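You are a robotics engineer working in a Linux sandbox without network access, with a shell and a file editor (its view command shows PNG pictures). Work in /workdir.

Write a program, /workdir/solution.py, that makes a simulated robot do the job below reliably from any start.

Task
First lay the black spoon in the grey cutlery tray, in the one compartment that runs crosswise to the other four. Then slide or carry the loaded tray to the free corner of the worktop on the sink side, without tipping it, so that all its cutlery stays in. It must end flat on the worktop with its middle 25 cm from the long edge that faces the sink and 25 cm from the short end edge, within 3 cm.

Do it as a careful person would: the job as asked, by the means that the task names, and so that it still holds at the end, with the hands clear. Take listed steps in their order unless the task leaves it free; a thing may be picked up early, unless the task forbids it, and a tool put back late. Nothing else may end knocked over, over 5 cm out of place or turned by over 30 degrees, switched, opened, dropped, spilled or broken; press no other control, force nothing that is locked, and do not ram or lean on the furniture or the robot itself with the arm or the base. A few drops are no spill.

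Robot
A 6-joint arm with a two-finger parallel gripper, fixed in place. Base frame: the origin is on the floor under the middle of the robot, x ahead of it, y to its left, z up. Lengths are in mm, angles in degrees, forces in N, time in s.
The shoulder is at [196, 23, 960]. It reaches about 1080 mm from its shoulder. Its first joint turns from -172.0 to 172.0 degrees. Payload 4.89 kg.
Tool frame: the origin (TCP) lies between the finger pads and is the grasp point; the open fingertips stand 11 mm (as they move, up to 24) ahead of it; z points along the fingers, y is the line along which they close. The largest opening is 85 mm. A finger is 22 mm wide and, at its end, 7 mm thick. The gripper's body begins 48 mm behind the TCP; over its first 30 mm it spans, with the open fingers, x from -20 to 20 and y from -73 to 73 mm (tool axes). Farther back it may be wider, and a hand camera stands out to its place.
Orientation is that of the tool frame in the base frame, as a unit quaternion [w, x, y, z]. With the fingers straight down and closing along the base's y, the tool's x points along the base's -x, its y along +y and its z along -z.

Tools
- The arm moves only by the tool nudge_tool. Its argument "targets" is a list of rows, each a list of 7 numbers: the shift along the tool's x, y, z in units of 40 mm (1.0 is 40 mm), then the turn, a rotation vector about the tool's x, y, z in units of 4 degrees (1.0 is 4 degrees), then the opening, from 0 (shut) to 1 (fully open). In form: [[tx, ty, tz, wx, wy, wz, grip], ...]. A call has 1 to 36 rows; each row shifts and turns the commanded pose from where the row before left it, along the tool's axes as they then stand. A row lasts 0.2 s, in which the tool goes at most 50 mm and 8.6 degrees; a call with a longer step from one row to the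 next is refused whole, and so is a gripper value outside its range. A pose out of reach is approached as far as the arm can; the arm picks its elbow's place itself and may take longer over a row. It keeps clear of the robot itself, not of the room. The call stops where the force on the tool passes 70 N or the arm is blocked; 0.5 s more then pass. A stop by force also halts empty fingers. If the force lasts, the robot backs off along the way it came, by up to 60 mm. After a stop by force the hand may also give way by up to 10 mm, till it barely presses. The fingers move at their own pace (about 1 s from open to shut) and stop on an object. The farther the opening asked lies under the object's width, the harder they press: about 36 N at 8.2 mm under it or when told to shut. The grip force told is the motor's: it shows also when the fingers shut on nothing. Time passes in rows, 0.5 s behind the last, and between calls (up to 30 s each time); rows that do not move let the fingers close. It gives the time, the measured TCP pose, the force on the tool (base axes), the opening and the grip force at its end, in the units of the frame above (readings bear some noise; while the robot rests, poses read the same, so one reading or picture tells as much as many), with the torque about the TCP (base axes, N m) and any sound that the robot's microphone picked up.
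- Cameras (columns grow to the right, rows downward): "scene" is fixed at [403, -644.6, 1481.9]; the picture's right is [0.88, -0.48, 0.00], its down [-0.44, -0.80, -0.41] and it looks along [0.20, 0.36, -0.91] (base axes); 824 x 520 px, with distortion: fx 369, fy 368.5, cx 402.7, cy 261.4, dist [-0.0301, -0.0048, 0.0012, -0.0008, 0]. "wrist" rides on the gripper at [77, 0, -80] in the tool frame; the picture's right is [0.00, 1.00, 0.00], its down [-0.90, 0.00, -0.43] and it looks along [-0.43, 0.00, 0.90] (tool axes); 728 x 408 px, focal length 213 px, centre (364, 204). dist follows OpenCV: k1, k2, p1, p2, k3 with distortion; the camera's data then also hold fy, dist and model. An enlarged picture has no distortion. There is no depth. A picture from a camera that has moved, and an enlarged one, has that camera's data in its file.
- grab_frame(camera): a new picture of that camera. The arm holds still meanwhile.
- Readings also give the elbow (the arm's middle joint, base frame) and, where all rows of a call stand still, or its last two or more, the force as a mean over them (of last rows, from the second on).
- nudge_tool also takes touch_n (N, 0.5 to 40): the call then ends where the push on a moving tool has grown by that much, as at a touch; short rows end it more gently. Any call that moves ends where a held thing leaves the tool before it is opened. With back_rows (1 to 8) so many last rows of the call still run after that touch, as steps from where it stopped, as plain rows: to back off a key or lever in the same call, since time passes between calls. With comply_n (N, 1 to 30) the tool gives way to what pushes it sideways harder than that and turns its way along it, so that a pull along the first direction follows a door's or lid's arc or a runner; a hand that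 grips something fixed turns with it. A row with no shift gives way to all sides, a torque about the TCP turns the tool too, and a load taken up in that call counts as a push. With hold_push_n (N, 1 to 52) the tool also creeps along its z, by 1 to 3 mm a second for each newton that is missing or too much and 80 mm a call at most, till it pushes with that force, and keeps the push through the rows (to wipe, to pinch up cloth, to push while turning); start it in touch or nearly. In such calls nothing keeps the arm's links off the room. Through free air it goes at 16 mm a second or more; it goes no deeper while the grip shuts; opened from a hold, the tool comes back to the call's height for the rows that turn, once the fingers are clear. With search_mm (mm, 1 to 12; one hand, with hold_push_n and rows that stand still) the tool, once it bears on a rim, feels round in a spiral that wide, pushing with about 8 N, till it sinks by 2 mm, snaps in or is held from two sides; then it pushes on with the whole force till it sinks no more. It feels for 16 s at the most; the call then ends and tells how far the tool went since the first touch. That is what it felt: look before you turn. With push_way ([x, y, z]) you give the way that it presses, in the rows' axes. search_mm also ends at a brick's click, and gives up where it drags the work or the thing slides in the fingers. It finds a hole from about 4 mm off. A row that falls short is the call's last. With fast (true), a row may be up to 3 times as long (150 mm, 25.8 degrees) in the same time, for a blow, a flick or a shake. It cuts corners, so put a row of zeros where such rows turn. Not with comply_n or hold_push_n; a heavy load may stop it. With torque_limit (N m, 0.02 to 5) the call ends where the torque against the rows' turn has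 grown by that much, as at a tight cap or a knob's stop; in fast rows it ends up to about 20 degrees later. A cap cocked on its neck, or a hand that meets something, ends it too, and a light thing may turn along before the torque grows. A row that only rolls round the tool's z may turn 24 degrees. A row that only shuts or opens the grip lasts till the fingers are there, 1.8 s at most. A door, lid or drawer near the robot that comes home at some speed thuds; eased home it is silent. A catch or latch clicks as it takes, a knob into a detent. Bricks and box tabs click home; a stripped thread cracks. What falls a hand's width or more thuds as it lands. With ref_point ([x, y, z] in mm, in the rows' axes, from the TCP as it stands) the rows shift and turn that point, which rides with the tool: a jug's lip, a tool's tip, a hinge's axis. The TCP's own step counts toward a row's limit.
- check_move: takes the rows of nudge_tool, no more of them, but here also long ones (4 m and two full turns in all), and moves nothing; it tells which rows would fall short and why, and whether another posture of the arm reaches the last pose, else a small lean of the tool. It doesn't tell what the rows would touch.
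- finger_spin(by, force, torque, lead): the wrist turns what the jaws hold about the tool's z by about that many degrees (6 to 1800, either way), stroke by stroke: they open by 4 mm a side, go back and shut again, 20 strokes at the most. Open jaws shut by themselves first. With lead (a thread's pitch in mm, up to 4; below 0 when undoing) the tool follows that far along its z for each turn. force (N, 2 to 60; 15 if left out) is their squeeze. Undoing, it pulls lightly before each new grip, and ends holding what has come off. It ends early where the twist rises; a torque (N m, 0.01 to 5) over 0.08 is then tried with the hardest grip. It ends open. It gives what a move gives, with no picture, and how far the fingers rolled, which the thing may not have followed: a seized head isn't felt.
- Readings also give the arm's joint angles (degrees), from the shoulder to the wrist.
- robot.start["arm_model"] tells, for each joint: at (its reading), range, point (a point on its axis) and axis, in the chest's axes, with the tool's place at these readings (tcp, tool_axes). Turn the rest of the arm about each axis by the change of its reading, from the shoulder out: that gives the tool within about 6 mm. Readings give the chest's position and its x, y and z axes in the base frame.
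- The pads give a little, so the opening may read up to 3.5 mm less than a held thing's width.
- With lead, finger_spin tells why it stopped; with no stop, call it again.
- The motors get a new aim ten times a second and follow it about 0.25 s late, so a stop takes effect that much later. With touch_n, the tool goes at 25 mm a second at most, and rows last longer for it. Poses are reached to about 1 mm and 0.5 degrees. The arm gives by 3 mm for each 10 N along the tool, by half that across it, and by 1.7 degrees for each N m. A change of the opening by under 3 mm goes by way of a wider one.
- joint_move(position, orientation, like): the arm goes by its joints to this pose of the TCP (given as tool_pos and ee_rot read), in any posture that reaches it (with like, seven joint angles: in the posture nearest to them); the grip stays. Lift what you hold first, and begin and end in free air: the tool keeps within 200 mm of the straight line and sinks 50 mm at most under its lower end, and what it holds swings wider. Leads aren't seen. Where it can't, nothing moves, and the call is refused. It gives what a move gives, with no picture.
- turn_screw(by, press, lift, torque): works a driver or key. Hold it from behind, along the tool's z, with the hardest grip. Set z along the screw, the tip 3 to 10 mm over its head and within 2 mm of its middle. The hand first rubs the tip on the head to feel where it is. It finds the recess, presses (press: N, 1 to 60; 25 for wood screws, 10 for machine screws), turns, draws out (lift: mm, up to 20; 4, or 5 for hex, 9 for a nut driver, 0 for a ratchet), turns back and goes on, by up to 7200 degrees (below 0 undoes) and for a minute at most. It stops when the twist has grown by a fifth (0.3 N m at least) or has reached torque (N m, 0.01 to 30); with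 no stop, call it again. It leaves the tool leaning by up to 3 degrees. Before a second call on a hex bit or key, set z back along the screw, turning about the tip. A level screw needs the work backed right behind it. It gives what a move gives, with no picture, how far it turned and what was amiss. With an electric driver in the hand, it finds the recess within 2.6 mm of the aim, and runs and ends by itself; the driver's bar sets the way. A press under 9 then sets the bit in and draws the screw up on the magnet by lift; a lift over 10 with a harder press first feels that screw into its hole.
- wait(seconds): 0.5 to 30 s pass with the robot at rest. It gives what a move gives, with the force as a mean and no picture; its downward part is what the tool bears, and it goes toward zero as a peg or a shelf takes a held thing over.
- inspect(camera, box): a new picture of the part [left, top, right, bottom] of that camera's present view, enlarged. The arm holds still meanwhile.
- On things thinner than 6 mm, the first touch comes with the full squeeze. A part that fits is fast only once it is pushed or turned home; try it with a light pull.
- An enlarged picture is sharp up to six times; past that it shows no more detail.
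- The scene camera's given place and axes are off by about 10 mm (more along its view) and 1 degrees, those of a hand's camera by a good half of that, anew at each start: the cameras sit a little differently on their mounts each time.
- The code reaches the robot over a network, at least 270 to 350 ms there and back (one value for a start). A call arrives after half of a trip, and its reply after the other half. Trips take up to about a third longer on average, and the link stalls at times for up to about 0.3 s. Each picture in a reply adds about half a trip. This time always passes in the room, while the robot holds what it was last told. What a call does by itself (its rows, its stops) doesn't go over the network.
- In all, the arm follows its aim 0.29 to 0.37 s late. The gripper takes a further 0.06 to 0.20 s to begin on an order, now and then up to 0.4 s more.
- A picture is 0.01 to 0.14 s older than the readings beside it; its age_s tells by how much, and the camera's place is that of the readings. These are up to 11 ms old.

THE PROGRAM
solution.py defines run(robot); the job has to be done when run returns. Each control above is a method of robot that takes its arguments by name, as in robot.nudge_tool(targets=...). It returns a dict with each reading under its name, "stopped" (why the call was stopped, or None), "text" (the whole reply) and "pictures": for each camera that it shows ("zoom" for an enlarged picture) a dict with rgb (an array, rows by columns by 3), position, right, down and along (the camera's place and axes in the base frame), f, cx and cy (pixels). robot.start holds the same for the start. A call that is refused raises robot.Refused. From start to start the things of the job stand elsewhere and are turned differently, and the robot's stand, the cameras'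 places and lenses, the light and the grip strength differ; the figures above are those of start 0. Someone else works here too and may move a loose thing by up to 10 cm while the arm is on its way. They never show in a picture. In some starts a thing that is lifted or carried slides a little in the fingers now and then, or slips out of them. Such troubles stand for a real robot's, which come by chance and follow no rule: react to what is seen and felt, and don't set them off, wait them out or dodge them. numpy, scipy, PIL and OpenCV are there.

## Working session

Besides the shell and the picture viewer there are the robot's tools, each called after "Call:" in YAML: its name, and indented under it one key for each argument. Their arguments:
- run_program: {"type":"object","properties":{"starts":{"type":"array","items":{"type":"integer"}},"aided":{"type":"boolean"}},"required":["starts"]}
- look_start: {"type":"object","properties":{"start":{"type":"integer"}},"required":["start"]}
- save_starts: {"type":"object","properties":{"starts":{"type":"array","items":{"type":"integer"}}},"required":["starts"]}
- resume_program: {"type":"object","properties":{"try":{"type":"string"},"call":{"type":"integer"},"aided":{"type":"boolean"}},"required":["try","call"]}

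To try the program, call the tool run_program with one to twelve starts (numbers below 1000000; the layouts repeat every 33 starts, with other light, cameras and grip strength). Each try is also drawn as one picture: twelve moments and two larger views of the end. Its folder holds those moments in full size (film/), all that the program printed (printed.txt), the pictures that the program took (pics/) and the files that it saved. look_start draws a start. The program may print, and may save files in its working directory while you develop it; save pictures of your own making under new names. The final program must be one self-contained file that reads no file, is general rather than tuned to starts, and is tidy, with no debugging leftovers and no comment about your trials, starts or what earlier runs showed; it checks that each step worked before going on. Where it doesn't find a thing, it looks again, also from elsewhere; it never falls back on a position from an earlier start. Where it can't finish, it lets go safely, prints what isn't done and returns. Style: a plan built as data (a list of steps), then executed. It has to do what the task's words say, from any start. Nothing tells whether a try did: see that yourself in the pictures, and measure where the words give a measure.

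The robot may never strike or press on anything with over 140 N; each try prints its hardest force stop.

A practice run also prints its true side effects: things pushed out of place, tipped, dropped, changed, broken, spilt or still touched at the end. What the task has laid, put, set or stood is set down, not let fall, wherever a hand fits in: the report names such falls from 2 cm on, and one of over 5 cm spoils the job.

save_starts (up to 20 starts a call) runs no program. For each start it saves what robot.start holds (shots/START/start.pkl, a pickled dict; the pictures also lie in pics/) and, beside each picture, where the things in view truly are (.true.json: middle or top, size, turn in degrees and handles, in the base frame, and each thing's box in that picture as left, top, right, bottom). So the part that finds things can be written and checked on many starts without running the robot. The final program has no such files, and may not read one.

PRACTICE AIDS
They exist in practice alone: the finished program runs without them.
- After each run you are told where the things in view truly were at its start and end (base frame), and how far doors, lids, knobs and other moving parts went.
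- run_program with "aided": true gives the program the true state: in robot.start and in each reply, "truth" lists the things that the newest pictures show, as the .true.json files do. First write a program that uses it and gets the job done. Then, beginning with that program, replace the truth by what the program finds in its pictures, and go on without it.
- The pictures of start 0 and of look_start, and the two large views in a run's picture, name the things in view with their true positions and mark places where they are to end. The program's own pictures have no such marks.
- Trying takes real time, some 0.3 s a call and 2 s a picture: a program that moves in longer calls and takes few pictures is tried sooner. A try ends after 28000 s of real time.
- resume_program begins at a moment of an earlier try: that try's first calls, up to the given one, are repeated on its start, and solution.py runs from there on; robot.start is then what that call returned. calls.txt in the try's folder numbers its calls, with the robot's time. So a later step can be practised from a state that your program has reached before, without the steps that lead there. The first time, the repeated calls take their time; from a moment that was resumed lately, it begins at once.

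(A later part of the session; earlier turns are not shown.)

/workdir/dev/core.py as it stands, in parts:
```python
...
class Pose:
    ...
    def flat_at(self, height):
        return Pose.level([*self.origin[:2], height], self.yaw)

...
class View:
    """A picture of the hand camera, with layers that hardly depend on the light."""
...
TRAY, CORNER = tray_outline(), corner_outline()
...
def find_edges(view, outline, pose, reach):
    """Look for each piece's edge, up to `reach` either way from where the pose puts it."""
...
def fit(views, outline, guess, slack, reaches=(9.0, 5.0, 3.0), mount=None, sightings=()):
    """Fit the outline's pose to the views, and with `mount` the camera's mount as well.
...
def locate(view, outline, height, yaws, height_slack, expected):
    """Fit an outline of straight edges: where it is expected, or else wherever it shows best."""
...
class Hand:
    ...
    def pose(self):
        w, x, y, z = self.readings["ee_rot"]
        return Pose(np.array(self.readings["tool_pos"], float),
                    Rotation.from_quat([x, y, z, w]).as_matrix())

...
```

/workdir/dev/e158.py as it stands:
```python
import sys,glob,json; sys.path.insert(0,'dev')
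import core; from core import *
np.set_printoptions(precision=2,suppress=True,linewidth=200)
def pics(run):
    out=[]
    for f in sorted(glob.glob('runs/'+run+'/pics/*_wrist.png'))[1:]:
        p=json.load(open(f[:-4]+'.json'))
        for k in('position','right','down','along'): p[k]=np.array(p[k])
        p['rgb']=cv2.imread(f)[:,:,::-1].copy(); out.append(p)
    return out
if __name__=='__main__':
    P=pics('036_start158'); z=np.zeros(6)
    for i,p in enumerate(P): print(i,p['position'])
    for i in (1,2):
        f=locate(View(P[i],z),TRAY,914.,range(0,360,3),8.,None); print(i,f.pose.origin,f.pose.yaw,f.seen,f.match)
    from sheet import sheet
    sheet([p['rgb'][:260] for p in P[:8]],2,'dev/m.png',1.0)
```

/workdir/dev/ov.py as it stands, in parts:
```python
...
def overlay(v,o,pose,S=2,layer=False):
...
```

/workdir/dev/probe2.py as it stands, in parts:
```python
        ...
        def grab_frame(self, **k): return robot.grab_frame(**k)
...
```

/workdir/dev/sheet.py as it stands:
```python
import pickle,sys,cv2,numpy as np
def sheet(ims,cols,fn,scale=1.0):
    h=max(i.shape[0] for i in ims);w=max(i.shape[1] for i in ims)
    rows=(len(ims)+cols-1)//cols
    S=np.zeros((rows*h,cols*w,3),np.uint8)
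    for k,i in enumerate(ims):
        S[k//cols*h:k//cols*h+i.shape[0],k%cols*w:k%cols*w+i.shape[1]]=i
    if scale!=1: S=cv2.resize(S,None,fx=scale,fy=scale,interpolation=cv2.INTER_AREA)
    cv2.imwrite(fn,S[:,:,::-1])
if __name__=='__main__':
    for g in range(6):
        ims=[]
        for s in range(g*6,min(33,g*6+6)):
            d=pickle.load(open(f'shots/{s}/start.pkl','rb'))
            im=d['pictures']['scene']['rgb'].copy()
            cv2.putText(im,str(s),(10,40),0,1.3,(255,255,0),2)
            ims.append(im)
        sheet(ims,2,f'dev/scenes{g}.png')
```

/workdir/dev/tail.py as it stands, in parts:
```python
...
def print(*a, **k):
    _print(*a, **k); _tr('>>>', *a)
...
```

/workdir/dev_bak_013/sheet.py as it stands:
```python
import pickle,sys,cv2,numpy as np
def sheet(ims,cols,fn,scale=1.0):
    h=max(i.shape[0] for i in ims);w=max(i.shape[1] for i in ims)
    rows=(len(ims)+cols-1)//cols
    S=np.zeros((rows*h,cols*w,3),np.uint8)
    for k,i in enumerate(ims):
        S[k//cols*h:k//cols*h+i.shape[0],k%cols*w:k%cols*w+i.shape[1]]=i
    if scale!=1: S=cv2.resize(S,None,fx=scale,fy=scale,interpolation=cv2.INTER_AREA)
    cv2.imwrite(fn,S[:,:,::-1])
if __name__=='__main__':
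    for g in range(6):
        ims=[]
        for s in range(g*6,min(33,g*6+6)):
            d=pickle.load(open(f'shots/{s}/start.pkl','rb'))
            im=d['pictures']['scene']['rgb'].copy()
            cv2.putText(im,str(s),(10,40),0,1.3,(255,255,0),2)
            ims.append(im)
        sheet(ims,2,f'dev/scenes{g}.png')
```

Call:
run_program:
  starts: [159,160,161,162,163,164,165,166,167,168,169]

```text
start 159: the program ran to its end; ended at 216 s after 78 calls; force stops 0; side effects: none; picture: runs/038_start159/film.png
truly, at the start (base frame, mm): black spoon middle [690.0, -602.0, 925.0], turned 174.0 degrees; tray top [751.0, -370.0, 918.0], turned 180.0 degrees; cutlery tray middle [751.0, -232.0, 939.0], turned 180.0 degrees; peninsula worktop top [815.0, -420.0, 914.0], turned 180.0 degrees; fork middle [733.0, -199.0, 929.0], turned 90.0 degrees; dessert spoon middle [785.0, -199.0, 927.0], turned 90.0 degrees
truly, at the end (base frame, mm): black spoon middle [646.0, -42.0, 929.0], turned 178.0 degrees; tray top [648.0, -38.0, 918.0], turned 179.0 degrees; cutlery tray middle [649.0, 100.0, 939.0], turned 179.0 degrees; peninsula worktop top [815.0, -420.0, 914.0], turned 180.0 degrees; fork middle [632.0, 133.0, 929.0], turned 89.0 degrees; dessert spoon middle [684.0, 132.0, 927.0], turned 89.0 degrees; fork middle [600.0, 133.0, 929.0], turned 89.0 degrees; kitchen scale tare button middle [954.0, 187.0, 933.0], slid to -0.0 (shut 0.0, open 2.0); plastic board middle [1040.0, -130.0, 919.0], turned -88.0 degrees
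truly, parts that move: kitchen scale tare button slides from 0 (shut) to 2 (open) mm: -0 at the start, -0 to -0 on the way, -0 at the end; curry jar inner flap turns from 0 (shut) to 110 (open) degrees: -0 at the start, -0 to -0 on the way, -0 at the end; curry jar flip lid turns from 0 (shut) to 170 (open) degrees: 152 at the start, 152 to 152 on the way, 152 at the end
The tray's middle is 250 mm from the long edge and 249 mm from the end edge.
Done: the spoon lies in the crosswise compartment and the tray stands at the corner.

start 160: the program ran to its end; ended at 230 s after 82 calls; force stops 0; side effects: none; picture: runs/038_start160/film.png
truly, at the start (base frame, mm): black spoon middle [588.0, -622.0, 925.0], turned 133.0 degrees; tray top [554.0, -447.0, 918.0], turned 180.0 degrees; cutlery tray middle [554.0, -309.0, 939.0], turned 180.0 degrees; peninsula worktop top [765.0, -370.0, 914.0], turned 180.0 degrees
truly, at the end (base frame, mm): black spoon middle [594.0, 8.0, 929.0], turned 179.0 degrees; tray top [596.0, 8.0, 918.0], turned 180.0 degrees; cutlery tray middle [597.0, 146.0, 939.0], turned 180.0 degrees; peninsula worktop top [765.0, -370.0, 914.0], turned 180.0 degrees; fork middle [579.0, 179.0, 929.0], turned 90.0 degrees; dessert spoon middle [632.0, 179.0, 927.0], turned 90.0 degrees; fork middle [547.0, 179.0, 929.0], turned 90.0 degrees; plastic board middle [990.0, -80.0, 919.0], turned -88.0 degrees
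The tray's middle is 247 mm from the long edge and 251 mm from the end edge.
Done: the spoon lies in the crosswise compartment and the tray stands at the corner.

start 161: the program ran to its end; ended at 259 s after 96 calls; force stops 0; side effects: none; picture: runs/038_start161/film.png
truly, at the start (base frame, mm): black spoon middle [542.0, -666.0, 925.0], turned 145.0 degrees; tray top [551.0, -438.0, 918.0], turned 180.0 degrees; cutlery tray middle [551.0, -300.0, 939.0], turned 180.0 degrees; peninsula worktop top [765.0, -370.0, 914.0], turned 180.0 degrees; fork middle [501.0, -267.0, 929.0], turned 90.0 degrees; fork middle [533.0, -267.0, 929.0], turned 90.0 degrees; dessert spoon middle [585.0, -267.0, 927.0], turned 90.0 degrees
truly, at the end (base frame, mm): black spoon middle [598.0, 13.0, 929.0], turned -178.0 degrees; tray top [600.0, 13.0, 918.0], turned -180.0 degrees; cutlery tray middle [600.0, 151.0, 939.0], turned -180.0 degrees; peninsula worktop top [765.0, -370.0, 914.0], turned 180.0 degrees; fork middle [582.0, 184.0, 929.0], turned 90.0 degrees; dessert spoon middle [634.0, 184.0, 927.0], turned 90.0 degrees; fork middle [550.0, 184.0, 929.0], turned 90.0 degrees; plastic board middle [990.0, -80.0, 919.0], turned -88.0 degrees; kitchen scale middle [990.0, 185.0, 923.0], turned -90.0 degrees
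truly, parts that move: kitchen scale tare button slides from 0 (shut) to 2 (open) mm: -0 at the start, -0 to -0 on the way, -0 at the end
Could not carry the spoon to the tray: stopped in row 7: the held thing left the tool; the commanded pose is now the measured one
The tray's middle is 250 mm from the long edge and 248 mm from the end edge.
Done: the spoon lies in the crosswise compartment and the tray stands at the corner.

start 162: the program ran to its end; ended at 209 s after 79 calls; force stops 0; side effects: none; picture: runs/038_start162/film.png
truly, at the start (base frame, mm): black spoon middle [569.0, -622.0, 925.0], turned 123.0 degrees; tray top [639.0, -372.0, 918.0], turned 180.0 degrees; cutlery tray middle [639.0, -234.0, 939.0], turned 180.0 degrees; peninsula worktop top [815.0, -420.0, 914.0], turned 180.0 degrees
truly, at the end (base frame, mm): black spoon middle [648.0, -37.0, 929.0], turned 180.0 degrees; tray top [649.0, -36.0, 918.0], turned 180.0 degrees; cutlery tray middle [649.0, 102.0, 939.0], turned 180.0 degrees; peninsula worktop top [815.0, -420.0, 914.0], turned 180.0 degrees; fork middle [631.0, 135.0, 929.0], turned 90.0 degrees; dessert spoon middle [684.0, 135.0, 927.0], turned 90.0 degrees; fork middle [599.0, 135.0, 929.0], turned 90.0 degrees; plastic board middle [1040.0, -130.0, 919.0], turned -88.0 degrees
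truly, parts that move: kitchen scale tare button slides from 0 (shut) to 2 (open) mm: -0 at the start, -0 to -0 on the way, -0 at the end
The tray's middle is 250 mm from the long edge and 246 mm from the end edge.
Done: the spoon lies in the crosswise compartment and the tray stands at the corner.

start 163: the program ran to its end; ended at 254 s after 94 calls; force stops 0; side effects: none; picture: runs/038_start163/film.png
truly, at the start (base frame, mm): black spoon middle [413.0, -568.0, 925.0], turned -61.0 degrees; tray top [657.0, -487.0, 918.0], turned 180.0 degrees; cutlery tray middle [657.0, -349.0, 939.0], turned 180.0 degrees; peninsula worktop top [765.0, -470.0, 914.0], turned 180.0 degrees; fork middle [607.0, -316.0, 929.0], turned 90.0 degrees; fork middle [639.0, -316.0, 929.0], turned 90.0 degrees
truly, at the end (base frame, mm): black spoon middle [600.0, -93.0, 929.0], turned 0.0 degrees; tray top [601.0, -92.0, 918.0], turned -180.0 degrees; cutlery tray middle [600.0, 46.0, 939.0], turned -180.0 degrees; peninsula worktop top [765.0, -470.0, 914.0], turned 180.0 degrees; fork middle [582.0, 79.0, 929.0], turned 90.0 degrees; dessert spoon middle [634.0, 79.0, 927.0], turned 90.0 degrees; fork middle [550.0, 79.0, 929.0], turned 90.0 degrees; plastic board middle [990.0, -180.0, 919.0], turned -88.0 degrees
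truly, parts that move: curry jar flip lid turns from 0 (shut) to 170 (open) degrees: 152 at the start, 152 to 152 on the way, 152 at the end; curry jar inner flap turns from 0 (shut) to 110 (open) degrees: -0 at the start, -0 to -0 on the way, -0 at the end
Could not grip the spoon: the spoon does not show where it was
The tray's middle is 248 mm from the long edge and 249 mm from the end edge.
Done: the spoon lies in the crosswise compartment and the tray stands at the corner.

start 164: the program ran to its end; ended at 219 s after 78 calls; force stops 0; side effects: none; picture: runs/038_start164/film.png
truly, at the start (base frame, mm): black spoon middle [537.0, -718.0, 925.0], turned 66.0 degrees; tray top [717.0, -436.0, 918.0], turned 180.0 degrees; cutlery tray middle [717.0, -298.0, 939.0], turned 180.0 degrees; peninsula worktop top [815.0, -420.0, 914.0], turned 180.0 degrees; fork middle [667.0, -265.0, 929.0], turned 90.0 degrees; fork middle [699.0, -265.0, 929.0], turned 90.0 degrees; dessert spoon middle [751.0, -265.0, 927.0], turned 90.0 degrees
truly, at the end (base frame, mm): black spoon middle [651.0, -39.0, 929.0], turned 0.0 degrees; tray top [651.0, -37.0, 918.0], turned -180.0 degrees; cutlery tray middle [651.0, 101.0, 939.0], turned -180.0 degrees; peninsula worktop top [815.0, -420.0, 914.0], turned 180.0 degrees; dessert spoon middle [685.0, 134.0, 927.0], turned 90.0 degrees; fork middle [633.0, 134.0, 929.0], turned 90.0 degrees; fork middle [601.0, 134.0, 929.0], turned 90.0 degrees; kitchen scale tare button middle [954.0, 170.0, 933.0], slid to -0.0 (shut 0.0, open 2.0); plastic board middle [1040.0, -130.0, 919.0], turned -88.0 degrees
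truly, parts that move: kitchen scale tare button slides from 0 (shut) to 2 (open) mm: -0 at the start, -0 to -0 on the way, -0 at the end; curry jar inner flap turns from 0 (shut) to 110 (open) degrees: -0 at the start, -0 to -0 on the way, -0 at the end; curry jar flip lid turns from 0 (shut) to 170 (open) degrees: 152 at the start, 152 to 152 on the way, 152 at the end
The tray's middle is 250 mm from the long edge and 248 mm from the end edge.
Done: the spoon lies in the crosswise compartment and the tray stands at the corner.

start 165: the program ran to its end; ended at 235 s after 93 calls; force stops 0; side effects: none; picture: runs/038_start165/film.png
truly, at the start (base frame, mm): black spoon middle [549.0, -566.0, 925.0], turned 11.0 degrees; tray top [672.0, -422.0, 918.0], turned 180.0 degrees; cutlery tray middle [672.0, -284.0, 939.0], turned 180.0 degrees; peninsula worktop top [815.0, -420.0, 914.0], turned 180.0 degrees; fork middle [622.0, -251.0, 929.0], turned 90.0 degrees; fork middle [654.0, -251.0, 929.0], turned 90.0 degrees; dessert spoon middle [706.0, -251.0, 927.0], turned 90.0 degrees
truly, at the end (base frame, mm): black spoon middle [644.0, -39.0, 929.0], turned -1.0 degrees; tray top [644.0, -37.0, 918.0], turned 180.0 degrees; cutlery tray middle [645.0, 101.0, 939.0], turned 180.0 degrees; peninsula worktop top [815.0, -420.0, 914.0], turned 180.0 degrees; dessert spoon middle [679.0, 134.0, 927.0], turned 90.0 degrees; fork middle [627.0, 134.0, 929.0], turned 90.0 degrees; fork middle [595.0, 134.0, 929.0], turned 90.0 degrees; plastic board middle [1040.0, -130.0, 919.0], turned -88.0 degrees
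truly, parts that move: kitchen scale tare button slides from 0 (shut) to 2 (open) mm: -0 at the start, -0 to -0 on the way, -0 at the end
Could not grip the spoon: the spoon does not show where it was
The tray's middle is 247 mm from the long edge and 249 mm from the end edge.
Done: the spoon lies in the crosswise compartment and the tray stands at the corner.

start 166: the program ran to its end; ended at 200 s after 77 calls; force stops 0; side effects: none; picture: runs/038_start166/film.png
truly, at the start (base frame, mm): black spoon middle [599.0, -540.0, 925.0], turned -46.0 degrees; tray top [589.0, -390.0, 918.0], turned 180.0 degrees; cutlery tray middle [589.0, -252.0, 939.0], turned 180.0 degrees; peninsula worktop top [765.0, -370.0, 914.0], turned 180.0 degrees; fork middle [539.0, -219.0, 929.0], turned 90.0 degrees; fork middle [571.0, -219.0, 929.0], turned 90.0 degrees; dessert spoon middle [623.0, -219.0, 927.0], turned 90.0 degrees
truly, at the end (base frame, mm): black spoon middle [597.0, 6.0, 929.0], turned 0.0 degrees; tray top [599.0, 9.0, 918.0], turned 179.0 degrees; cutlery tray middle [600.0, 147.0, 939.0], turned 179.0 degrees; peninsula worktop top [765.0, -370.0, 914.0], turned 180.0 degrees; fork middle [582.0, 180.0, 929.0], turned 89.0 degrees; dessert spoon middle [634.0, 180.0, 927.0], turned 89.0 degrees; fork middle [550.0, 181.0, 929.0], turned 89.0 degrees; kitchen scale tare button middle [904.0, 191.0, 933.0], slid to -0.0 (shut 0.0, open 2.0); plastic board middle [990.0, -80.0, 919.0], turned -88.0 degrees
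truly, parts that move: kitchen scale tare button slides from 0 (shut) to 2 (open) mm: -0 at the start, -0 to -0 on the way, -0 at the end
The tray's middle is 251 mm from the long edge and 248 mm from the end edge.
Done: the spoon lies in the crosswise compartment and the tray stands at the corner.

start 167: the program ran to its end; ended at 361 s after 135 calls; force stops 0; side effects: none; picture: runs/038_start167/film.png
truly, at the start (base frame, mm): black spoon middle [636.0, -588.0, 925.0], turned 63.0 degrees; tray top [518.0, -393.0, 918.0], turned 180.0 degrees; cutlery tray middle [518.0, -255.0, 939.0], turned 180.0 degrees; peninsula worktop top [715.0, -370.0, 914.0], turned 180.0 degrees; fork middle [468.0, -222.0, 929.0], turned 90.0 degrees; fork middle [500.0, -222.0, 929.0], turned 90.0 degrees; dessert spoon middle [552.0, -222.0, 927.0], turned 90.0 degrees
truly, at the end (base frame, mm): black spoon middle [553.0, 9.0, 929.0], turned 0.0 degrees; tray top [553.0, 11.0, 918.0], turned -180.0 degrees; cutlery tray middle [552.0, 149.0, 939.0], turned -180.0 degrees; peninsula worktop top [715.0, -370.0, 914.0], turned 180.0 degrees; fork middle [534.0, 182.0, 929.0], turned 90.0 degrees; dessert spoon middle [586.0, 182.0, 927.0], turned 90.0 degrees; fork middle [502.0, 181.0, 929.0], turned 90.0 degrees; plastic board middle [940.0, -80.0, 919.0], turned -88.0 degrees; kitchen scale tare button middle [944.0, 165.0, 933.0], slid to -0.0 (shut 0.0, open 2.0)
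truly, parts that move: curry jar flip lid turns from 0 (shut) to 170 (open) degrees: 152 at the start, 152 to 152 on the way, 152 at the end; kitchen scale tare button slides from 0 (shut) to 2 (open) mm: -0 at the start, -0 to -0 on the way, -0 at the end
Could not grip the spoon: the spoon does not show where it was
Could not carry the spoon to the tray: stopped in row 12: the held thing left the tool; the commanded pose is now the measured one
Could not carry the spoon to the tray: stopped in row 7: the held thing left the tool; the commanded pose is now the measured one
The tray's middle is 250 mm from the long edge and 248 mm from the end edge.
Done: the spoon lies in the crosswise compartment and the tray stands at the corner.

start 168: the program ran to its end; ended at 279 s after 97 calls; force stops 0; side effects: none; picture: runs/038_start168/film.png
truly, at the start (base frame, mm): black spoon middle [507.0, -703.0, 925.0], turned 48.0 degrees; tray top [579.0, -515.0, 918.0], turned 180.0 degrees; cutlery tray middle [579.0, -377.0, 939.0], turned 180.0 degrees; peninsula worktop top [815.0, -470.0, 914.0], turned 180.0 degrees; fork middle [529.0, -344.0, 929.0], turned 90.0 degrees
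truly, at the end (base frame, mm): black spoon middle [646.0, -88.0, 929.0], turned 0.0 degrees; tray top [648.0, -87.0, 918.0], turned 180.0 degrees; cutlery tray middle [648.0, 51.0, 939.0], turned 180.0 degrees; peninsula worktop top [815.0, -470.0, 914.0], turned 180.0 degrees; fork middle [630.0, 84.0, 929.0], turned 90.0 degrees; dessert spoon middle [683.0, 84.0, 927.0], turned 90.0 degrees; fork middle [598.0, 84.0, 929.0], turned 90.0 degrees; plastic board middle [1040.0, -180.0, 919.0], turned -88.0 degrees; kitchen scale middle [1040.0, 86.0, 923.0], turned -90.0 degrees
truly, parts that move: kitchen scale tare button slides from 0 (shut) to 2 (open) mm: -0 at the start, -0 to -0 on the way, -0 at the end
Could not grip the spoon: the spoon does not show where it was
The tray's middle is 250 mm from the long edge and 248 mm from the end edge.
Done: the spoon lies in the crosswise compartment and the tray stands at the corner.

start 169: the program ran to its end; ended at 216 s after 79 calls; force stops 0; side effects: none; picture: runs/038_start169/film.png
truly, at the start (base frame, mm): black spoon middle [686.0, -694.0, 925.0], turned -6.0 degrees; tray top [663.0, -395.0, 918.0], turned 180.0 degrees; cutlery tray middle [663.0, -257.0, 939.0], turned 180.0 degrees; peninsula worktop top [815.0, -420.0, 914.0], turned 180.0 degrees; fork middle [613.0, -224.0, 929.0], turned 90.0 degrees; fork middle [645.0, -224.0, 929.0], turned 90.0 degrees; dessert spoon middle [697.0, -224.0, 927.0], turned 90.0 degrees
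truly, at the end (base frame, mm): black spoon middle [645.0, -36.0, 929.0], turned 2.0 degrees; tray top [645.0, -37.0, 918.0], turned -180.0 degrees; cutlery tray middle [645.0, 101.0, 939.0], turned -180.0 degrees; peninsula worktop top [815.0, -420.0, 914.0], turned 180.0 degrees; dessert spoon middle [679.0, 134.0, 927.0], turned 90.0 degrees; fork middle [627.0, 134.0, 929.0], turned 90.0 degrees; fork middle [595.0, 134.0, 929.0], turned 90.0 degrees; kitchen scale tare button middle [1002.0, 115.0, 933.0], slid to -0.0 (shut 0.0, open 2.0); plastic board middle [1040.0, -130.0, 919.0], turned -88.0 degrees
truly, parts that move: kitchen scale tare button slides from 0 (shut) to 2 (open) mm: -0 at the start, -0 to -0 on the way, -0 at the end
The tray's middle is 247 mm from the long edge and 249 mm from the end edge.
Done: the spoon lies in the crosswise compartment and the tray stands at the corner.
```

Call:
run_program:
  starts: [170,171,172,173,174,175,176,177,178,179,180]

```text
start 170: the program ran to its end; ended at 223 s after 89 calls; force stops 0; side effects: none; picture: runs/039_start170/film.png
truly, at the start (base frame, mm): black spoon middle [408.0, -690.0, 925.0], turned 98.0 degrees; tray top [579.0, -411.0, 918.0], turned 180.0 degrees; cutlery tray middle [579.0, -273.0, 939.0], turned 180.0 degrees; peninsula worktop top [765.0, -420.0, 914.0], turned 180.0 degrees; fork middle [529.0, -240.0, 929.0], turned 90.0 degrees; fork middle [561.0, -240.0, 929.0], turned 90.0 degrees; dessert spoon middle [613.0, -240.0, 927.0], turned 90.0 degrees
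truly, at the end (base frame, mm): black spoon middle [603.0, -41.0, 929.0], turned -179.0 degrees; tray top [601.0, -40.0, 918.0], turned -180.0 degrees; cutlery tray middle [601.0, 98.0, 939.0], turned -180.0 degrees; peninsula worktop top [765.0, -420.0, 914.0], turned 180.0 degrees; dessert spoon middle [635.0, 131.0, 927.0], turned 90.0 degrees; fork middle [583.0, 131.0, 929.0], turned 90.0 degrees; fork middle [551.0, 131.0, 929.0], turned 90.0 degrees; plastic board middle [990.0, -130.0, 919.0], turned -88.0 degrees
truly, parts that move: kitchen scale tare button slides from 0 (shut) to 2 (open) mm: -0 at the start, -0 to -0 on the way, -0 at the end
Could not grip the spoon: the spoon does not show where it was
The tray's middle is 249 mm from the long edge and 250 mm from the end edge.
Done: the spoon lies in the crosswise compartment and the tray stands at the corner.

start 171: the program ran to its end; ended at 327 s after 133 calls; force stops 0; side effects: none; picture: runs/039_start171/film.png
truly, at the start (base frame, mm): black spoon middle [514.0, -595.0, 925.0], turned 174.0 degrees; tray top [664.0, -362.0, 918.0], turned 180.0 degrees; cutlery tray middle [664.0, -224.0, 939.0], turned 180.0 degrees; peninsula worktop top [765.0, -370.0, 914.0], turned 180.0 degrees; fork middle [614.0, -191.0, 929.0], turned 90.0 degrees; fork middle [646.0, -191.0, 929.0], turned 90.0 degrees
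truly, at the end (base frame, mm): black spoon middle [595.0, 9.0, 930.0], turned 179.0 degrees; tray top [596.0, 10.0, 918.0], turned 180.0 degrees; cutlery tray middle [597.0, 148.0, 939.0], turned 180.0 degrees; peninsula worktop top [765.0, -370.0, 914.0], turned 180.0 degrees; fork middle [579.0, 181.0, 929.0], turned 90.0 degrees; dessert spoon middle [631.0, 180.0, 927.0], turned 90.0 degrees; fork middle [547.0, 181.0, 929.0], turned 90.0 degrees; kitchen scale tare button middle [974.0, 165.0, 933.0], slid to -0.0 (shut 0.0, open 2.0); plastic board middle [990.0, -80.0, 919.0], turned -88.0 degrees
truly, parts that move: curry jar flip lid turns from 0 (shut) to 170 (open) degrees: 152 at the start, 152 to 152 on the way, 152 at the end; kitchen scale tare button slides from 0 (shut) to 2 (open) mm: -0 at the start, -0 to -0 on the way, -0 at the end
Could not grip the spoon: the spoon does not show where it was
Could not carry the spoon to the tray: stopped in row 9: the held thing left the tool; the commanded pose is now the measured one
Could not carry the spoon to the tray: stopped in row 7: the held thing left the tool; the commanded pose is now the measured one
The tray's middle is 249 mm from the long edge and 252 mm from the end edge.
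Done: the spoon lies in the crosswise compartment and the tray stands at the corner.

start 172: the program ran to its end; ended at 217 s after 82 calls; force stops 0; side effects: none; picture: runs/039_start172/film.png
truly, at the start (base frame, mm): black spoon middle [495.0, -768.0, 925.0], turned 14.0 degrees; tray top [440.0, -612.0, 918.0], turned 180.0 degrees; cutlery tray middle [440.0, -474.0, 939.0], turned 180.0 degrees; peninsula worktop top [715.0, -420.0, 914.0], turned 180.0 degrees; fork middle [390.0, -441.0, 929.0], turned 90.0 degrees; fork middle [422.0, -441.0, 929.0], turned 90.0 degrees
truly, at the end (base frame, mm): black spoon middle [545.0, -44.0, 929.0], turned 1.0 degrees; tray top [546.0, -42.0, 918.0], turned 180.0 degrees; cutlery tray middle [547.0, 96.0, 939.0], turned 180.0 degrees; peninsula worktop top [715.0, -420.0, 914.0], turned 180.0 degrees; fork middle [529.0, 129.0, 929.0], turned 90.0 degrees; dessert spoon middle [581.0, 129.0, 927.0], turned 90.0 degrees; fork middle [497.0, 129.0, 929.0], turned 90.0 degrees; kitchen scale tare button middle [777.0, 115.0, 933.0], slid to -0.0 (shut 0.0, open 2.0); kitchen scale middle [863.0, 170.0, 923.0], turned -90.0 degrees; plastic board middle [940.0, -130.0, 919.0], turned -88.0 degrees
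truly, parts that move: kitchen scale tare button slides from 0 (shut) to 2 (open) mm: -0 at the start, -0 to -0 on the way, -0 at the end
The tray's middle is 247 mm from the long edge and 251 mm from the end edge.
Done: the spoon lies in the crosswise compartment and the tray stands at the corner.

start 173: the program ran to its end; ended at 208 s after 78 calls; force stops 0; side effects: none; picture: runs/039_start173/film.png
truly, at the start (base frame, mm): black spoon middle [540.0, -731.0, 925.0], turned 53.0 degrees; tray top [557.0, -402.0, 918.0], turned 180.0 degrees; cutlery tray middle [557.0, -264.0, 939.0], turned 180.0 degrees; peninsula worktop top [765.0, -420.0, 914.0], turned 180.0 degrees; dessert spoon middle [591.0, -231.0, 927.0], turned 90.0 degrees; fork middle [539.0, -231.0, 929.0], turned 90.0 degrees; fork middle [507.0, -231.0, 929.0], turned 90.0 degrees; kitchen scale tare button middle [904.0, 161.0, 933.0], slid to -0.0 (shut 0.0, open 2.0)
truly, at the end (base frame, mm): black spoon middle [598.0, -39.0, 929.0], turned 2.0 degrees; tray top [600.0, -38.0, 918.0], turned -180.0 degrees; cutlery tray middle [599.0, 100.0, 939.0], turned -180.0 degrees; peninsula worktop top [765.0, -420.0, 914.0], turned 180.0 degrees; fork middle [581.0, 133.0, 929.0], turned 90.0 degrees; dessert spoon middle [631.0, 133.0, 927.0], turned 90.0 degrees; fork middle [549.0, 133.0, 929.0], turned 90.0 degrees; plastic board middle [990.0, -130.0, 919.0], turned -88.0 degrees
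truly, parts that move: kitchen scale tare button slides from 0 (shut) to 2 (open) mm: -0 at the start, -0 to -0 on the way, -0 at the end
The tray's middle is 248 mm from the long edge and 248 mm from the end edge.
Done: the spoon lies in the crosswise compartment and the tray stands at the corner.

start 174: the program ran to its end; ended at 284 s after 114 calls; force stops 0; side effects: none; picture: runs/039_start174/film.png
truly, at the start (base frame, mm): black spoon middle [546.0, -526.0, 925.0], turned -162.0 degrees; tray top [564.0, -338.0, 918.0], turned 180.0 degrees; cutlery tray middle [564.0, -200.0, 939.0], turned 180.0 degrees; peninsula worktop top [715.0, -370.0, 914.0], turned 180.0 degrees; fork middle [514.0, -167.0, 929.0], turned 90.0 degrees; fork middle [546.0, -167.0, 929.0], turned 90.0 degrees; dessert spoon middle [598.0, -167.0, 927.0], turned 90.0 degrees
truly, at the end (base frame, mm): black spoon middle [548.0, 9.0, 929.0], turned 180.0 degrees; tray top [549.0, 10.0, 918.0], turned -180.0 degrees; cutlery tray middle [548.0, 148.0, 939.0], turned -180.0 degrees; peninsula worktop top [715.0, -370.0, 914.0], turned 180.0 degrees; dessert spoon middle [582.0, 182.0, 927.0], turned 90.0 degrees; fork middle [530.0, 181.0, 929.0], turned 90.0 degrees; fork middle [498.0, 181.0, 929.0], turned 90.0 degrees; kitchen scale tare button middle [895.0, 165.0, 933.0], slid to -0.0 (shut 0.0, open 2.0); plastic board middle [940.0, -80.0, 919.0], turned -88.0 degrees
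truly, parts that move: kitchen scale tare button slides from 0 (shut) to 2 (open) mm: -0 at the start, -0 to -0 on the way, -0 at the end
Could not grip the spoon: the spoon does not show where it was
Could not lay the spoon in the compartment: stopped in row 7: the held thing left the tool; the commanded pose is now the measured one
The tray's middle is 248 mm from the long edge and 250 mm from the end edge.
Done: the spoon lies in the crosswise compartment and the tray stands at the corner.

start 175: the program ran to its end; ended at 419 s after 160 calls; force stops 0; side effects: none; picture: runs/039_start175/film.png
truly, at the start (base frame, mm): black spoon middle [650.0, -639.0, 925.0], turned -160.0 degrees; tray top [669.0, -515.0, 918.0], turned 180.0 degrees; cutlery tray middle [669.0, -377.0, 939.0], turned 180.0 degrees; peninsula worktop top [715.0, -470.0, 914.0], turned 180.0 degrees; fork middle [619.0, -344.0, 929.0], turned 90.0 degrees; fork middle [651.0, -344.0, 929.0], turned 90.0 degrees; dessert spoon middle [703.0, -344.0, 927.0], turned 90.0 degrees; plastic board middle [940.0, -180.0, 919.0], turned -88.0 degrees
truly, at the end (base frame, mm): black spoon middle [545.0, -92.0, 929.0], turned -180.0 degrees; tray top [550.0, -89.0, 918.0], turned 180.0 degrees; cutlery tray middle [551.0, 49.0, 939.0], turned 180.0 degrees; peninsula worktop top [715.0, -470.0, 914.0], turned 180.0 degrees; fork middle [533.0, 81.0, 929.0], turned 90.0 degrees; dessert spoon middle [585.0, 81.0, 927.0], turned 90.0 degrees; fork middle [501.0, 81.0, 929.0], turned 90.0 degrees; plastic board middle [940.0, -180.0, 919.0], turned -88.0 degrees
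truly, parts that move: kitchen scale tare button slides from 0 (shut) to 2 (open) mm: -0 at the start, -0 to -0 on the way, -0 at the end; curry jar inner flap turns from 0 (shut) to 110 (open) degrees: -0 at the start, -0 to -0 on the way, -0 at the end; curry jar flip lid turns from 0 (shut) to 170 (open) degrees: 152 at the start, 152 to 152 on the way, 152 at the end
Could not carry the spoon to the tray: the tray does not show where it was
Could not grip the spoon: the spoon does not show where it was
Could not carry the spoon to the tray: stopped in row 7: the held thing left the tool; the commanded pose is now the measured one
Could not carry the spoon to the tray: stopped in row 7: the held thing left the tool; the commanded pose is now the measured one
The tray's middle is 249 mm from the long edge and 249 mm from the end edge.
Done: the spoon lies in the crosswise compartment and the tray stands at the corner.

start 176: the program ran to its end; ended at 212 s after 82 calls; force stops 0; side effects: none; picture: runs/039_start176/film.png
truly, at the start (base frame, mm): black spoon middle [405.0, -763.0, 925.0], turned -92.0 degrees; tray top [613.0, -531.0, 918.0], turned 180.0 degrees; cutlery tray middle [613.0, -393.0, 939.0], turned 180.0 degrees; peninsula worktop top [765.0, -470.0, 914.0], turned 180.0 degrees; fork middle [563.0, -360.0, 929.0], turned 90.0 degrees; fork middle [595.0, -360.0, 929.0], turned 90.0 degrees
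truly, at the end (base frame, mm): black spoon middle [599.0, -93.0, 929.0], turned -179.0 degrees; tray top [601.0, -92.0, 918.0], turned -180.0 degrees; cutlery tray middle [600.0, 46.0, 939.0], turned -180.0 degrees; peninsula worktop top [765.0, -470.0, 914.0], turned 180.0 degrees; fork middle [582.0, 79.0, 929.0], turned 90.0 degrees; dessert spoon middle [634.0, 79.0, 927.0], turned 90.0 degrees; fork middle [550.0, 79.0, 929.0], turned 90.0 degrees; kitchen scale tare button middle [829.0, 65.0, 933.0], slid to -0.0 (shut 0.0, open 2.0); kitchen scale middle [915.0, 120.0, 923.0], turned -90.0 degrees; plastic board middle [990.0, -180.0, 919.0], turned -88.0 degrees
truly, parts that move: kitchen scale tare button slides from 0 (shut) to 2 (open) mm: -0 at the start, -0 to -0 on the way, -0 at the end
The tray's middle is 249 mm from the long edge and 252 mm from the end edge.
Done: the spoon lies in the crosswise compartment and the tray stands at the corner.

start 177: the program ran to its end; ended at 255 s after 100 calls; force stops 0; side effects: none; picture: runs/039_start177/film.png
truly, at the start (base frame, mm): black spoon middle [547.0, -641.0, 925.0], turned -50.0 degrees; tray top [654.0, -360.0, 918.0], turned 180.0 degrees; cutlery tray middle [654.0, -222.0, 939.0], turned 180.0 degrees; peninsula worktop top [715.0, -420.0, 914.0], turned 180.0 degrees
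truly, at the end (base frame, mm): black spoon middle [550.0, -43.0, 929.0], turned -1.0 degrees; tray top [549.0, -40.0, 918.0], turned 179.0 degrees; cutlery tray middle [550.0, 98.0, 939.0], turned 179.0 degrees; peninsula worktop top [715.0, -420.0, 914.0], turned 180.0 degrees; dessert spoon middle [585.0, 131.0, 927.0], turned 89.0 degrees; fork middle [533.0, 131.0, 929.0], turned 89.0 degrees; fork middle [501.0, 131.0, 929.0], turned 89.0 degrees; plastic board middle [940.0, -130.0, 919.0], turned -88.0 degrees
truly, parts that move: curry jar flip lid turns from 0 (shut) to 170 (open) degrees: 152 at the start, 152 to 152 on the way, 152 at the end; curry jar inner flap turns from 0 (shut) to 110 (open) degrees: -0 at the start, -0 to -0 on the way, -0 at the end
Could not carry the spoon to the tray: stopped in row 12: the held thing left the tool; the commanded pose is now the measured one
The tray's middle is 252 mm from the long edge and 251 mm from the end edge.
Done: the spoon lies in the crosswise compartment and the tray stands at the corner.

start 178: the program ran to its end; ended at 246 s after 96 calls; force stops 0; side effects: none; picture: runs/039_start178/film.png
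truly, at the start (base frame, mm): black spoon middle [480.0, -624.0, 925.0], turned 157.0 degrees; tray top [619.0, -462.0, 918.0], turned 180.0 degrees; cutlery tray middle [619.0, -324.0, 939.0], turned 180.0 degrees; peninsula worktop top [765.0, -370.0, 914.0], turned 180.0 degrees; fork middle [569.0, -291.0, 929.0], turned 90.0 degrees; fork middle [601.0, -291.0, 929.0], turned 90.0 degrees; dessert spoon middle [653.0, -291.0, 927.0], turned 90.0 degrees
truly, at the end (base frame, mm): black spoon middle [596.0, 10.0, 929.0], turned 180.0 degrees; tray top [596.0, 13.0, 918.0], turned 180.0 degrees; cutlery tray middle [597.0, 151.0, 939.0], turned 180.0 degrees; peninsula worktop top [765.0, -370.0, 914.0], turned 180.0 degrees; fork middle [579.0, 184.0, 929.0], turned 90.0 degrees; dessert spoon middle [631.0, 184.0, 927.0], turned 90.0 degrees; fork middle [547.0, 184.0, 929.0], turned 90.0 degrees; plastic board middle [990.0, -80.0, 919.0], turned -88.0 degrees
truly, parts that move: kitchen scale tare button slides from 0 (shut) to 2 (open) mm: -0 at the start, -0 to -0 on the way, -0 at the end; curry jar flip lid turns from 0 (shut) to 170 (open) degrees: 152 at the start, 152 to 152 on the way, 152 at the end
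Could not grip the spoon: the spoon does not show where it was
The tray's middle is 248 mm from the long edge and 248 mm from the end edge.
Done: the spoon lies in the crosswise compartment and the tray stands at the corner.

start 179: the program ran to its end; ended at 203 s after 78 calls; force stops 0; side effects: none; picture: runs/039_start179/film.png
truly, at the start (base frame, mm): black spoon middle [519.0, -617.0, 925.0], turned -71.0 degrees; tray top [654.0, -425.0, 918.0], turned 180.0 degrees; cutlery tray middle [654.0, -287.0, 939.0], turned 180.0 degrees; peninsula worktop top [715.0, -470.0, 914.0], turned 180.0 degrees; fork middle [604.0, -254.0, 929.0], turned 90.0 degrees; fork middle [636.0, -254.0, 929.0], turned 90.0 degrees; dessert spoon middle [688.0, -254.0, 927.0], turned 90.0 degrees
truly, at the end (base frame, mm): black spoon middle [544.0, -93.0, 929.0], turned 0.0 degrees; tray top [545.0, -90.0, 918.0], turned 180.0 degrees; cutlery tray middle [546.0, 48.0, 939.0], turned 180.0 degrees; peninsula worktop top [715.0, -470.0, 914.0], turned 180.0 degrees; dessert spoon middle [581.0, 81.0, 927.0], turned 90.0 degrees; fork middle [528.0, 81.0, 929.0], turned 90.0 degrees; fork middle [496.0, 81.0, 929.0], turned 90.0 degrees; kitchen scale tare button middle [854.0, 137.0, 933.0], slid to -0.0 (shut 0.0, open 2.0); plastic board middle [940.0, -180.0, 919.0], turned -88.0 degrees
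truly, parts that move: kitchen scale tare button slides from 0 (shut) to 2 (open) mm: -0 at the start, -0 to -0 on the way, -0 at the end; curry jar inner flap turns from 0 (shut) to 110 (open) degrees: -0 at the start, -0 to -0 on the way, -0 at the end; curry jar flip lid turns from 0 (shut) to 170 (open) degrees: 152 at the start, 152 to 152 on the way, 152 at the end
The tray's middle is 246 mm from the long edge and 250 mm from the end edge.
Done: the spoon lies in the crosswise compartment and the tray stands at the corner.

start 180: the program ran to its end; ended at 246 s after 94 calls; force stops 0; side effects: none; picture: runs/039_start180/film.png
truly, at the start (base frame, mm): black spoon middle [649.0, -608.0, 925.0], turned -16.0 degrees; tray top [679.0, -504.0, 918.0], turned 180.0 degrees; cutlery tray middle [679.0, -366.0, 939.0], turned 180.0 degrees; peninsula worktop top [815.0, -470.0, 914.0], turned 180.0 degrees
truly, at the end (base frame, mm): black spoon middle [647.0, -89.0, 929.0], turned 0.0 degrees; tray top [650.0, -88.0, 918.0], turned 180.0 degrees; cutlery tray middle [651.0, 50.0, 939.0], turned 180.0 degrees; peninsula worktop top [815.0, -470.0, 914.0], turned 180.0 degrees; fork middle [633.0, 83.0, 929.0], turned 90.0 degrees; dessert spoon middle [685.0, 82.0, 927.0], turned 90.0 degrees; fork middle [601.0, 83.0, 929.0], turned 90.0 degrees; kitchen scale tare button middle [915.0, 65.0, 933.0], slid to -0.0 (shut 0.0, open 2.0); plastic board middle [1040.0, -180.0, 919.0], turned -88.0 degrees; kitchen scale middle [1001.0, 120.0, 923.0], turned -90.0 degrees
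truly, parts that move: kitchen scale tare button slides from 0 (shut) to 2 (open) mm: -0 at the start, -0 to -0 on the way, -0 at the end
Could not grip the spoon: the spoon does not show where it was
The tray's middle is 249 mm from the long edge and 249 mm from the end edge.
Done: the spoon lies in the crosswise compartment and the tray stands at the corner.
```

```bash
cd /workdir; cat > dev/e175.py <<'E'
from e158 import *
from sheet import sheet
from ov import overlay
P=pics('039_start175'); z=np.zeros(6)
for i,p in enumerate(P[:26]): print(i,p['position'].round())
hi=[i for i in range(3,12) if abs(P[i]['position'][2]-1180)<25][0]; V=[View(p,z) for p in P[hi-2:hi+3]]
g=locate(View(P[hi-3],z),TRAY,914.,range(0,360,3),8.,None).pose.flat_at(914.)
f=fit(V,TRAY,g,[20.,20,0,3,0],mount=z,sightings=[locate(v,TRAY,914.,[-3,0,3],8.,g).pose for v in V]); print(f.pose.origin,f.mount,f.match)
ims=[]
for i in range(hi+8,hi+14):
    v=View(P[i],f.mount); c=fit([v],TRAY,f.pose,[3.,3,0,1.5,0],(6.,4,3)); e=find_edges(v,TRAY,c.pose,5.)
    print(i,c.seen,round(c.match,2),c.pose.origin,e.groups.sum()); im=overlay(v,TRAY,c.pose,1); im=np.vstack([im,P[i]['rgb'][240:]]); cv2.putText(im,str(i),(8,28),0,1,(255,0,0),2); ims.append(im)
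sheet(ims,2,'dev/m.png',1.0)
E
python dev/e175.py
```

```text
0 [ 520.  188. 1355.]
1 [ 512. -352. 1363.]
2 [ 588. -356. 1356.]
3 [ 551. -461. 1342.]
4 [ 614. -233. 1361.]
5 [ 636. -370. 1179.]
6 [ 647. -311. 1357.]
7 [ 641. -412. 1360.]
8 [ 455.  138. 1364.]
9 [ 589. -361. 1353.]
10 [ 387. -644. 1303.]
11 [ 514. -613. 1279.]
12 [ 583. -642. 1192.]
13 [ 584. -615. 1206.]
14 [ 572. -664. 1093.]
15 [ 573. -660. 1025.]
16 [ 584. -516. 1098.]
17 [ 591. -355. 1352.]
18 [ 609. -309. 1356.]
19 [ 540. -573. 1292.]
20 [ 558. -636. 1192.]
21 [ 576. -588. 1196.]
22 [ 557. -627. 1085.]
23 [ 560. -630. 1012.]
24 [ 610. -309. 1356.]
25 [ 539. -567. 1288.]
[ 668.77 -376.65  914.  ] [-3.85  3.67 13.54  0.2  -0.08 -0.02] 0.982608695652174
13 22 1.0 [ 668.38 -376.9   914.  ] 12
14 2 0.0 [ 668.77 -377.14  914.  ] 0
15 0 0.0 [ 668.77 -376.65  914.  ] 0
16 16 0.0 [ 671.85 -376.78  914.  ] 10
17 74 0.32 [ 676.04 -379.75  914.  ] 49
18 71 0.29 [ 672.52 -376.55  914.  ] 46
```

View /workdir/dev/m.png

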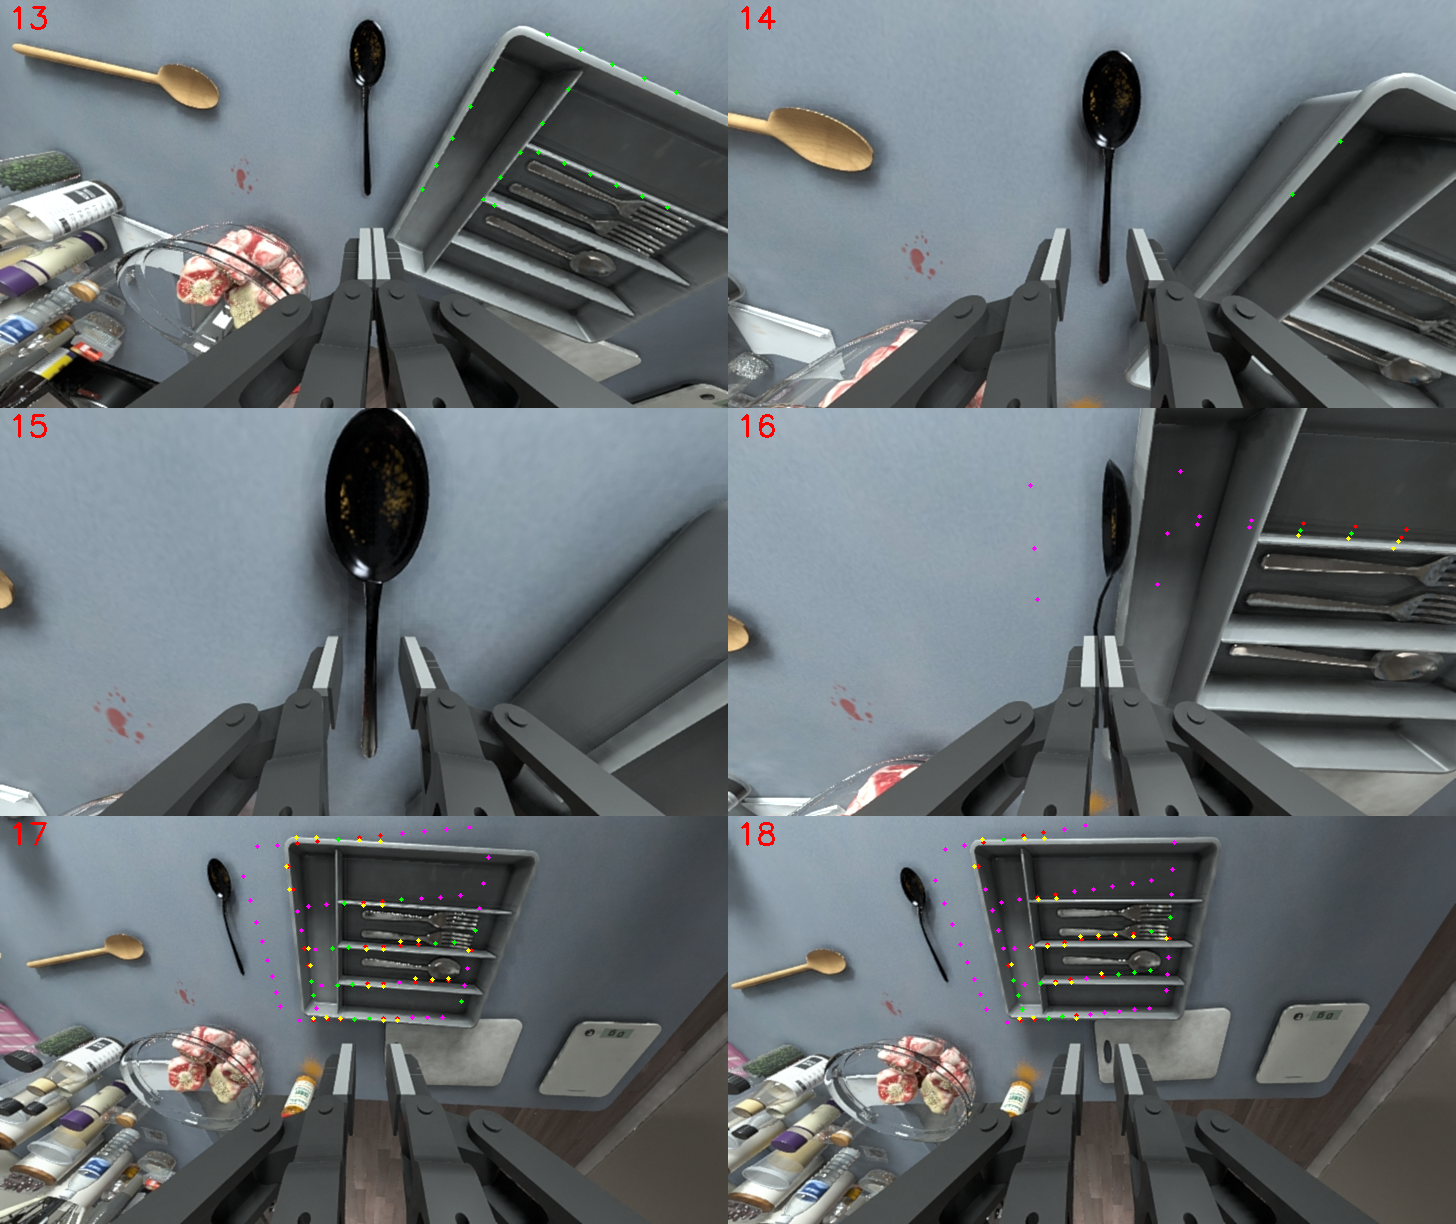

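```bash
cd /workdir; sed -n 44,62p runs/039_start175/calls.txt | cut -c1-170; cat > solution.py <<'E'
def run(robot):
    r = robot.start
    print(r["t"], r["tool_pos"], r["width"], r["contact_force"])
    r = robot.grab_frame(camera="wrist")
    for t in r.get("truth", []):
        if t["name"] in ("black spoon", "cutlery tray"):
            print(t["name"], t["centre"], t["yaw"], t.get("tilt"), t.get("foot_top_z"))
E
```

```text
44 118.7 s grab_frame
45 121.3 s nudge_tool
46 126.3 s nudge_tool
47 128.1 s nudge_tool
48 130.5 s nudge_tool
49 133.7 s nudge_tool
50 134.0 s grab_frame
51 144.5 s nudge_tool
52 144.8 s grab_frame
53 155.7 s nudge_tool
54 156.0 s grab_frame
55 160.4 s nudge_tool
56 160.6 s grab_frame
57 162.6 s nudge_tool
58 162.9 s grab_frame
59 175.7 s nudge_tool
60 177.7 s nudge_tool
61 178.0 s grab_frame
62 179.8 s nudge_tool
```

```bash
cd /workdir; grep grab_frame runs/039_start175/calls.txt | sed -n 15,18p
```

```text
35 100.2 s grab_frame
39 109.0 s grab_frame
44 118.7 s grab_frame
50 134.0 s grab_frame
```

Call:
resume_program:
  try: "039_start175"
  call: 48
  aided: true

```text
start 175: the program ran to its end; ended at 129 s after 1 calls; force stops 0; side effects: none; picture: runs/040_start175/film.png
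truly, at the start (base frame, mm): black spoon middle [650.0, -639.0, 925.0], turned -160.0 degrees; tray top [669.0, -515.0, 918.0], turned 180.0 degrees; cutlery tray middle [669.0, -377.0, 939.0], turned 180.0 degrees; peninsula worktop top [715.0, -470.0, 914.0], turned 180.0 degrees; fork middle [619.0, -344.0, 929.0], turned 90.0 degrees; fork middle [651.0, -344.0, 929.0], turned 90.0 degrees; dessert spoon middle [703.0, -344.0, 927.0], turned 90.0 degrees; plastic board middle [940.0, -180.0, 919.0], turned -88.0 degrees
truly, at the end (base frame, mm): black spoon middle [648.0, -637.0, 925.0], turned 175.0 degrees; tray top [675.0, -461.0, 918.0], turned 177.0 degrees; cutlery tray middle [682.0, -324.0, 939.0], turned 177.0 degrees; oxtail piece middle [892.0, -751.0, 999.0], turned 164.0 degrees; glass mixing bowl middle [960.0, -744.0, 982.0], turned -180.0 degrees; wooden spoon middle [710.0, -980.0, 922.0], turned 100.0 degrees; fork middle [666.0, -290.0, 929.0], turned 87.0 degrees; fork middle [634.0, -289.0, 929.0], turned 87.0 degrees; dessert spoon middle [718.0, -293.0, 927.0], turned 87.0 degrees; curry jar flip lid middle [1044.0, -608.0, 1071.0], turned to 152.0 degrees (shut 0.0, open 170.0); curry jar cap middle [1065.0, -550.0, 1047.0], turned -110.0 degrees; curry powder jar middle [1065.0, -550.0, 983.0], turned -110.0 degrees; curry jar inner flap middle [1068.0, -542.0, 1055.0], turned to -0.0 degrees (shut 0.0, open 110.0)
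truly, parts that move: curry jar inner flap turns from 0 (shut) to 110 (open) degrees: -0 at the start, -0 to -0 on the way, -0 at the end; curry jar flip lid turns from 0 (shut) to 170 (open) degrees: 152 at the start, 152 to 152 on the way, 152 at the end
128.2 [644.2, -638.7, 1012.7] 16.0 [-0.1, 0.7, 0.3]
black spoon [648.0, -637.0, 925.0] 175.0 0 [914.0, 935.0]
cutlery tray [682.0, -324.0, 939.0] 177.0 0 [914.0, 964.0]
```

Call:
resume_program:
  try: "039_start175"
  call: 41
  aided: true

```text
start 175: the program ran to its end; ended at 112 s after 1 calls; force stops 0; side effects: spoon is still touched; picture: runs/041_start175/film.png
truly, at the start (base frame, mm): black spoon middle [650.0, -639.0, 925.0], turned -160.0 degrees; tray top [669.0, -515.0, 918.0], turned 180.0 degrees; cutlery tray middle [669.0, -377.0, 939.0], turned 180.0 degrees; peninsula worktop top [715.0, -470.0, 914.0], turned 180.0 degrees; fork middle [619.0, -344.0, 929.0], turned 90.0 degrees; fork middle [651.0, -344.0, 929.0], turned 90.0 degrees; dessert spoon middle [703.0, -344.0, 927.0], turned 90.0 degrees; plastic board middle [940.0, -180.0, 919.0], turned -88.0 degrees
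truly, at the end (base frame, mm): black spoon middle [647.0, -631.0, 991.0], turned -161.0 degrees; cutlery tray middle [669.0, -377.0, 939.0], turned 180.0 degrees; peninsula worktop top [715.0, -470.0, 914.0], turned 180.0 degrees; oxtail piece middle [892.0, -751.0, 999.0], turned 164.0 degrees; fork middle [651.0, -344.0, 929.0], turned 90.0 degrees; fork middle [619.0, -344.0, 929.0], turned 90.0 degrees; glass mixing bowl middle [960.0, -744.0, 982.0], turned -180.0 degrees; wooden spoon middle [710.0, -980.0, 922.0], turned 100.0 degrees; dessert spoon middle [703.0, -344.0, 927.0], turned 90.0 degrees; curry jar flip lid middle [1044.0, -608.0, 1071.0], turned to 152.0 degrees (shut 0.0, open 170.0); curry jar cap middle [1065.0, -550.0, 1047.0], turned -110.0 degrees; curry powder jar middle [1065.0, -550.0, 983.0], turned -110.0 degrees; curry jar inner flap middle [1068.0, -542.0, 1055.0], turned to -0.0 degrees (shut 0.0, open 110.0)
truly, parts that move: curry jar inner flap turns from 0 (shut) to 110 (open) degrees: -0 at the start, -0 to -0 on the way, -0 at the end; curry jar flip lid turns from 0 (shut) to 170 (open) degrees: 152 at the start, 152 to 152 on the way, 152 at the end
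111.7 [644.8, -639.0, 1015.0] 2.8 [-0.1, 0.7, -0.1]
black spoon [647.0, -631.0, 991.0] -161.0 85 [932.0, 1050.0]
cutlery tray [669.0, -377.0, 939.0] 180.0 0 [914.0, 964.0]
```

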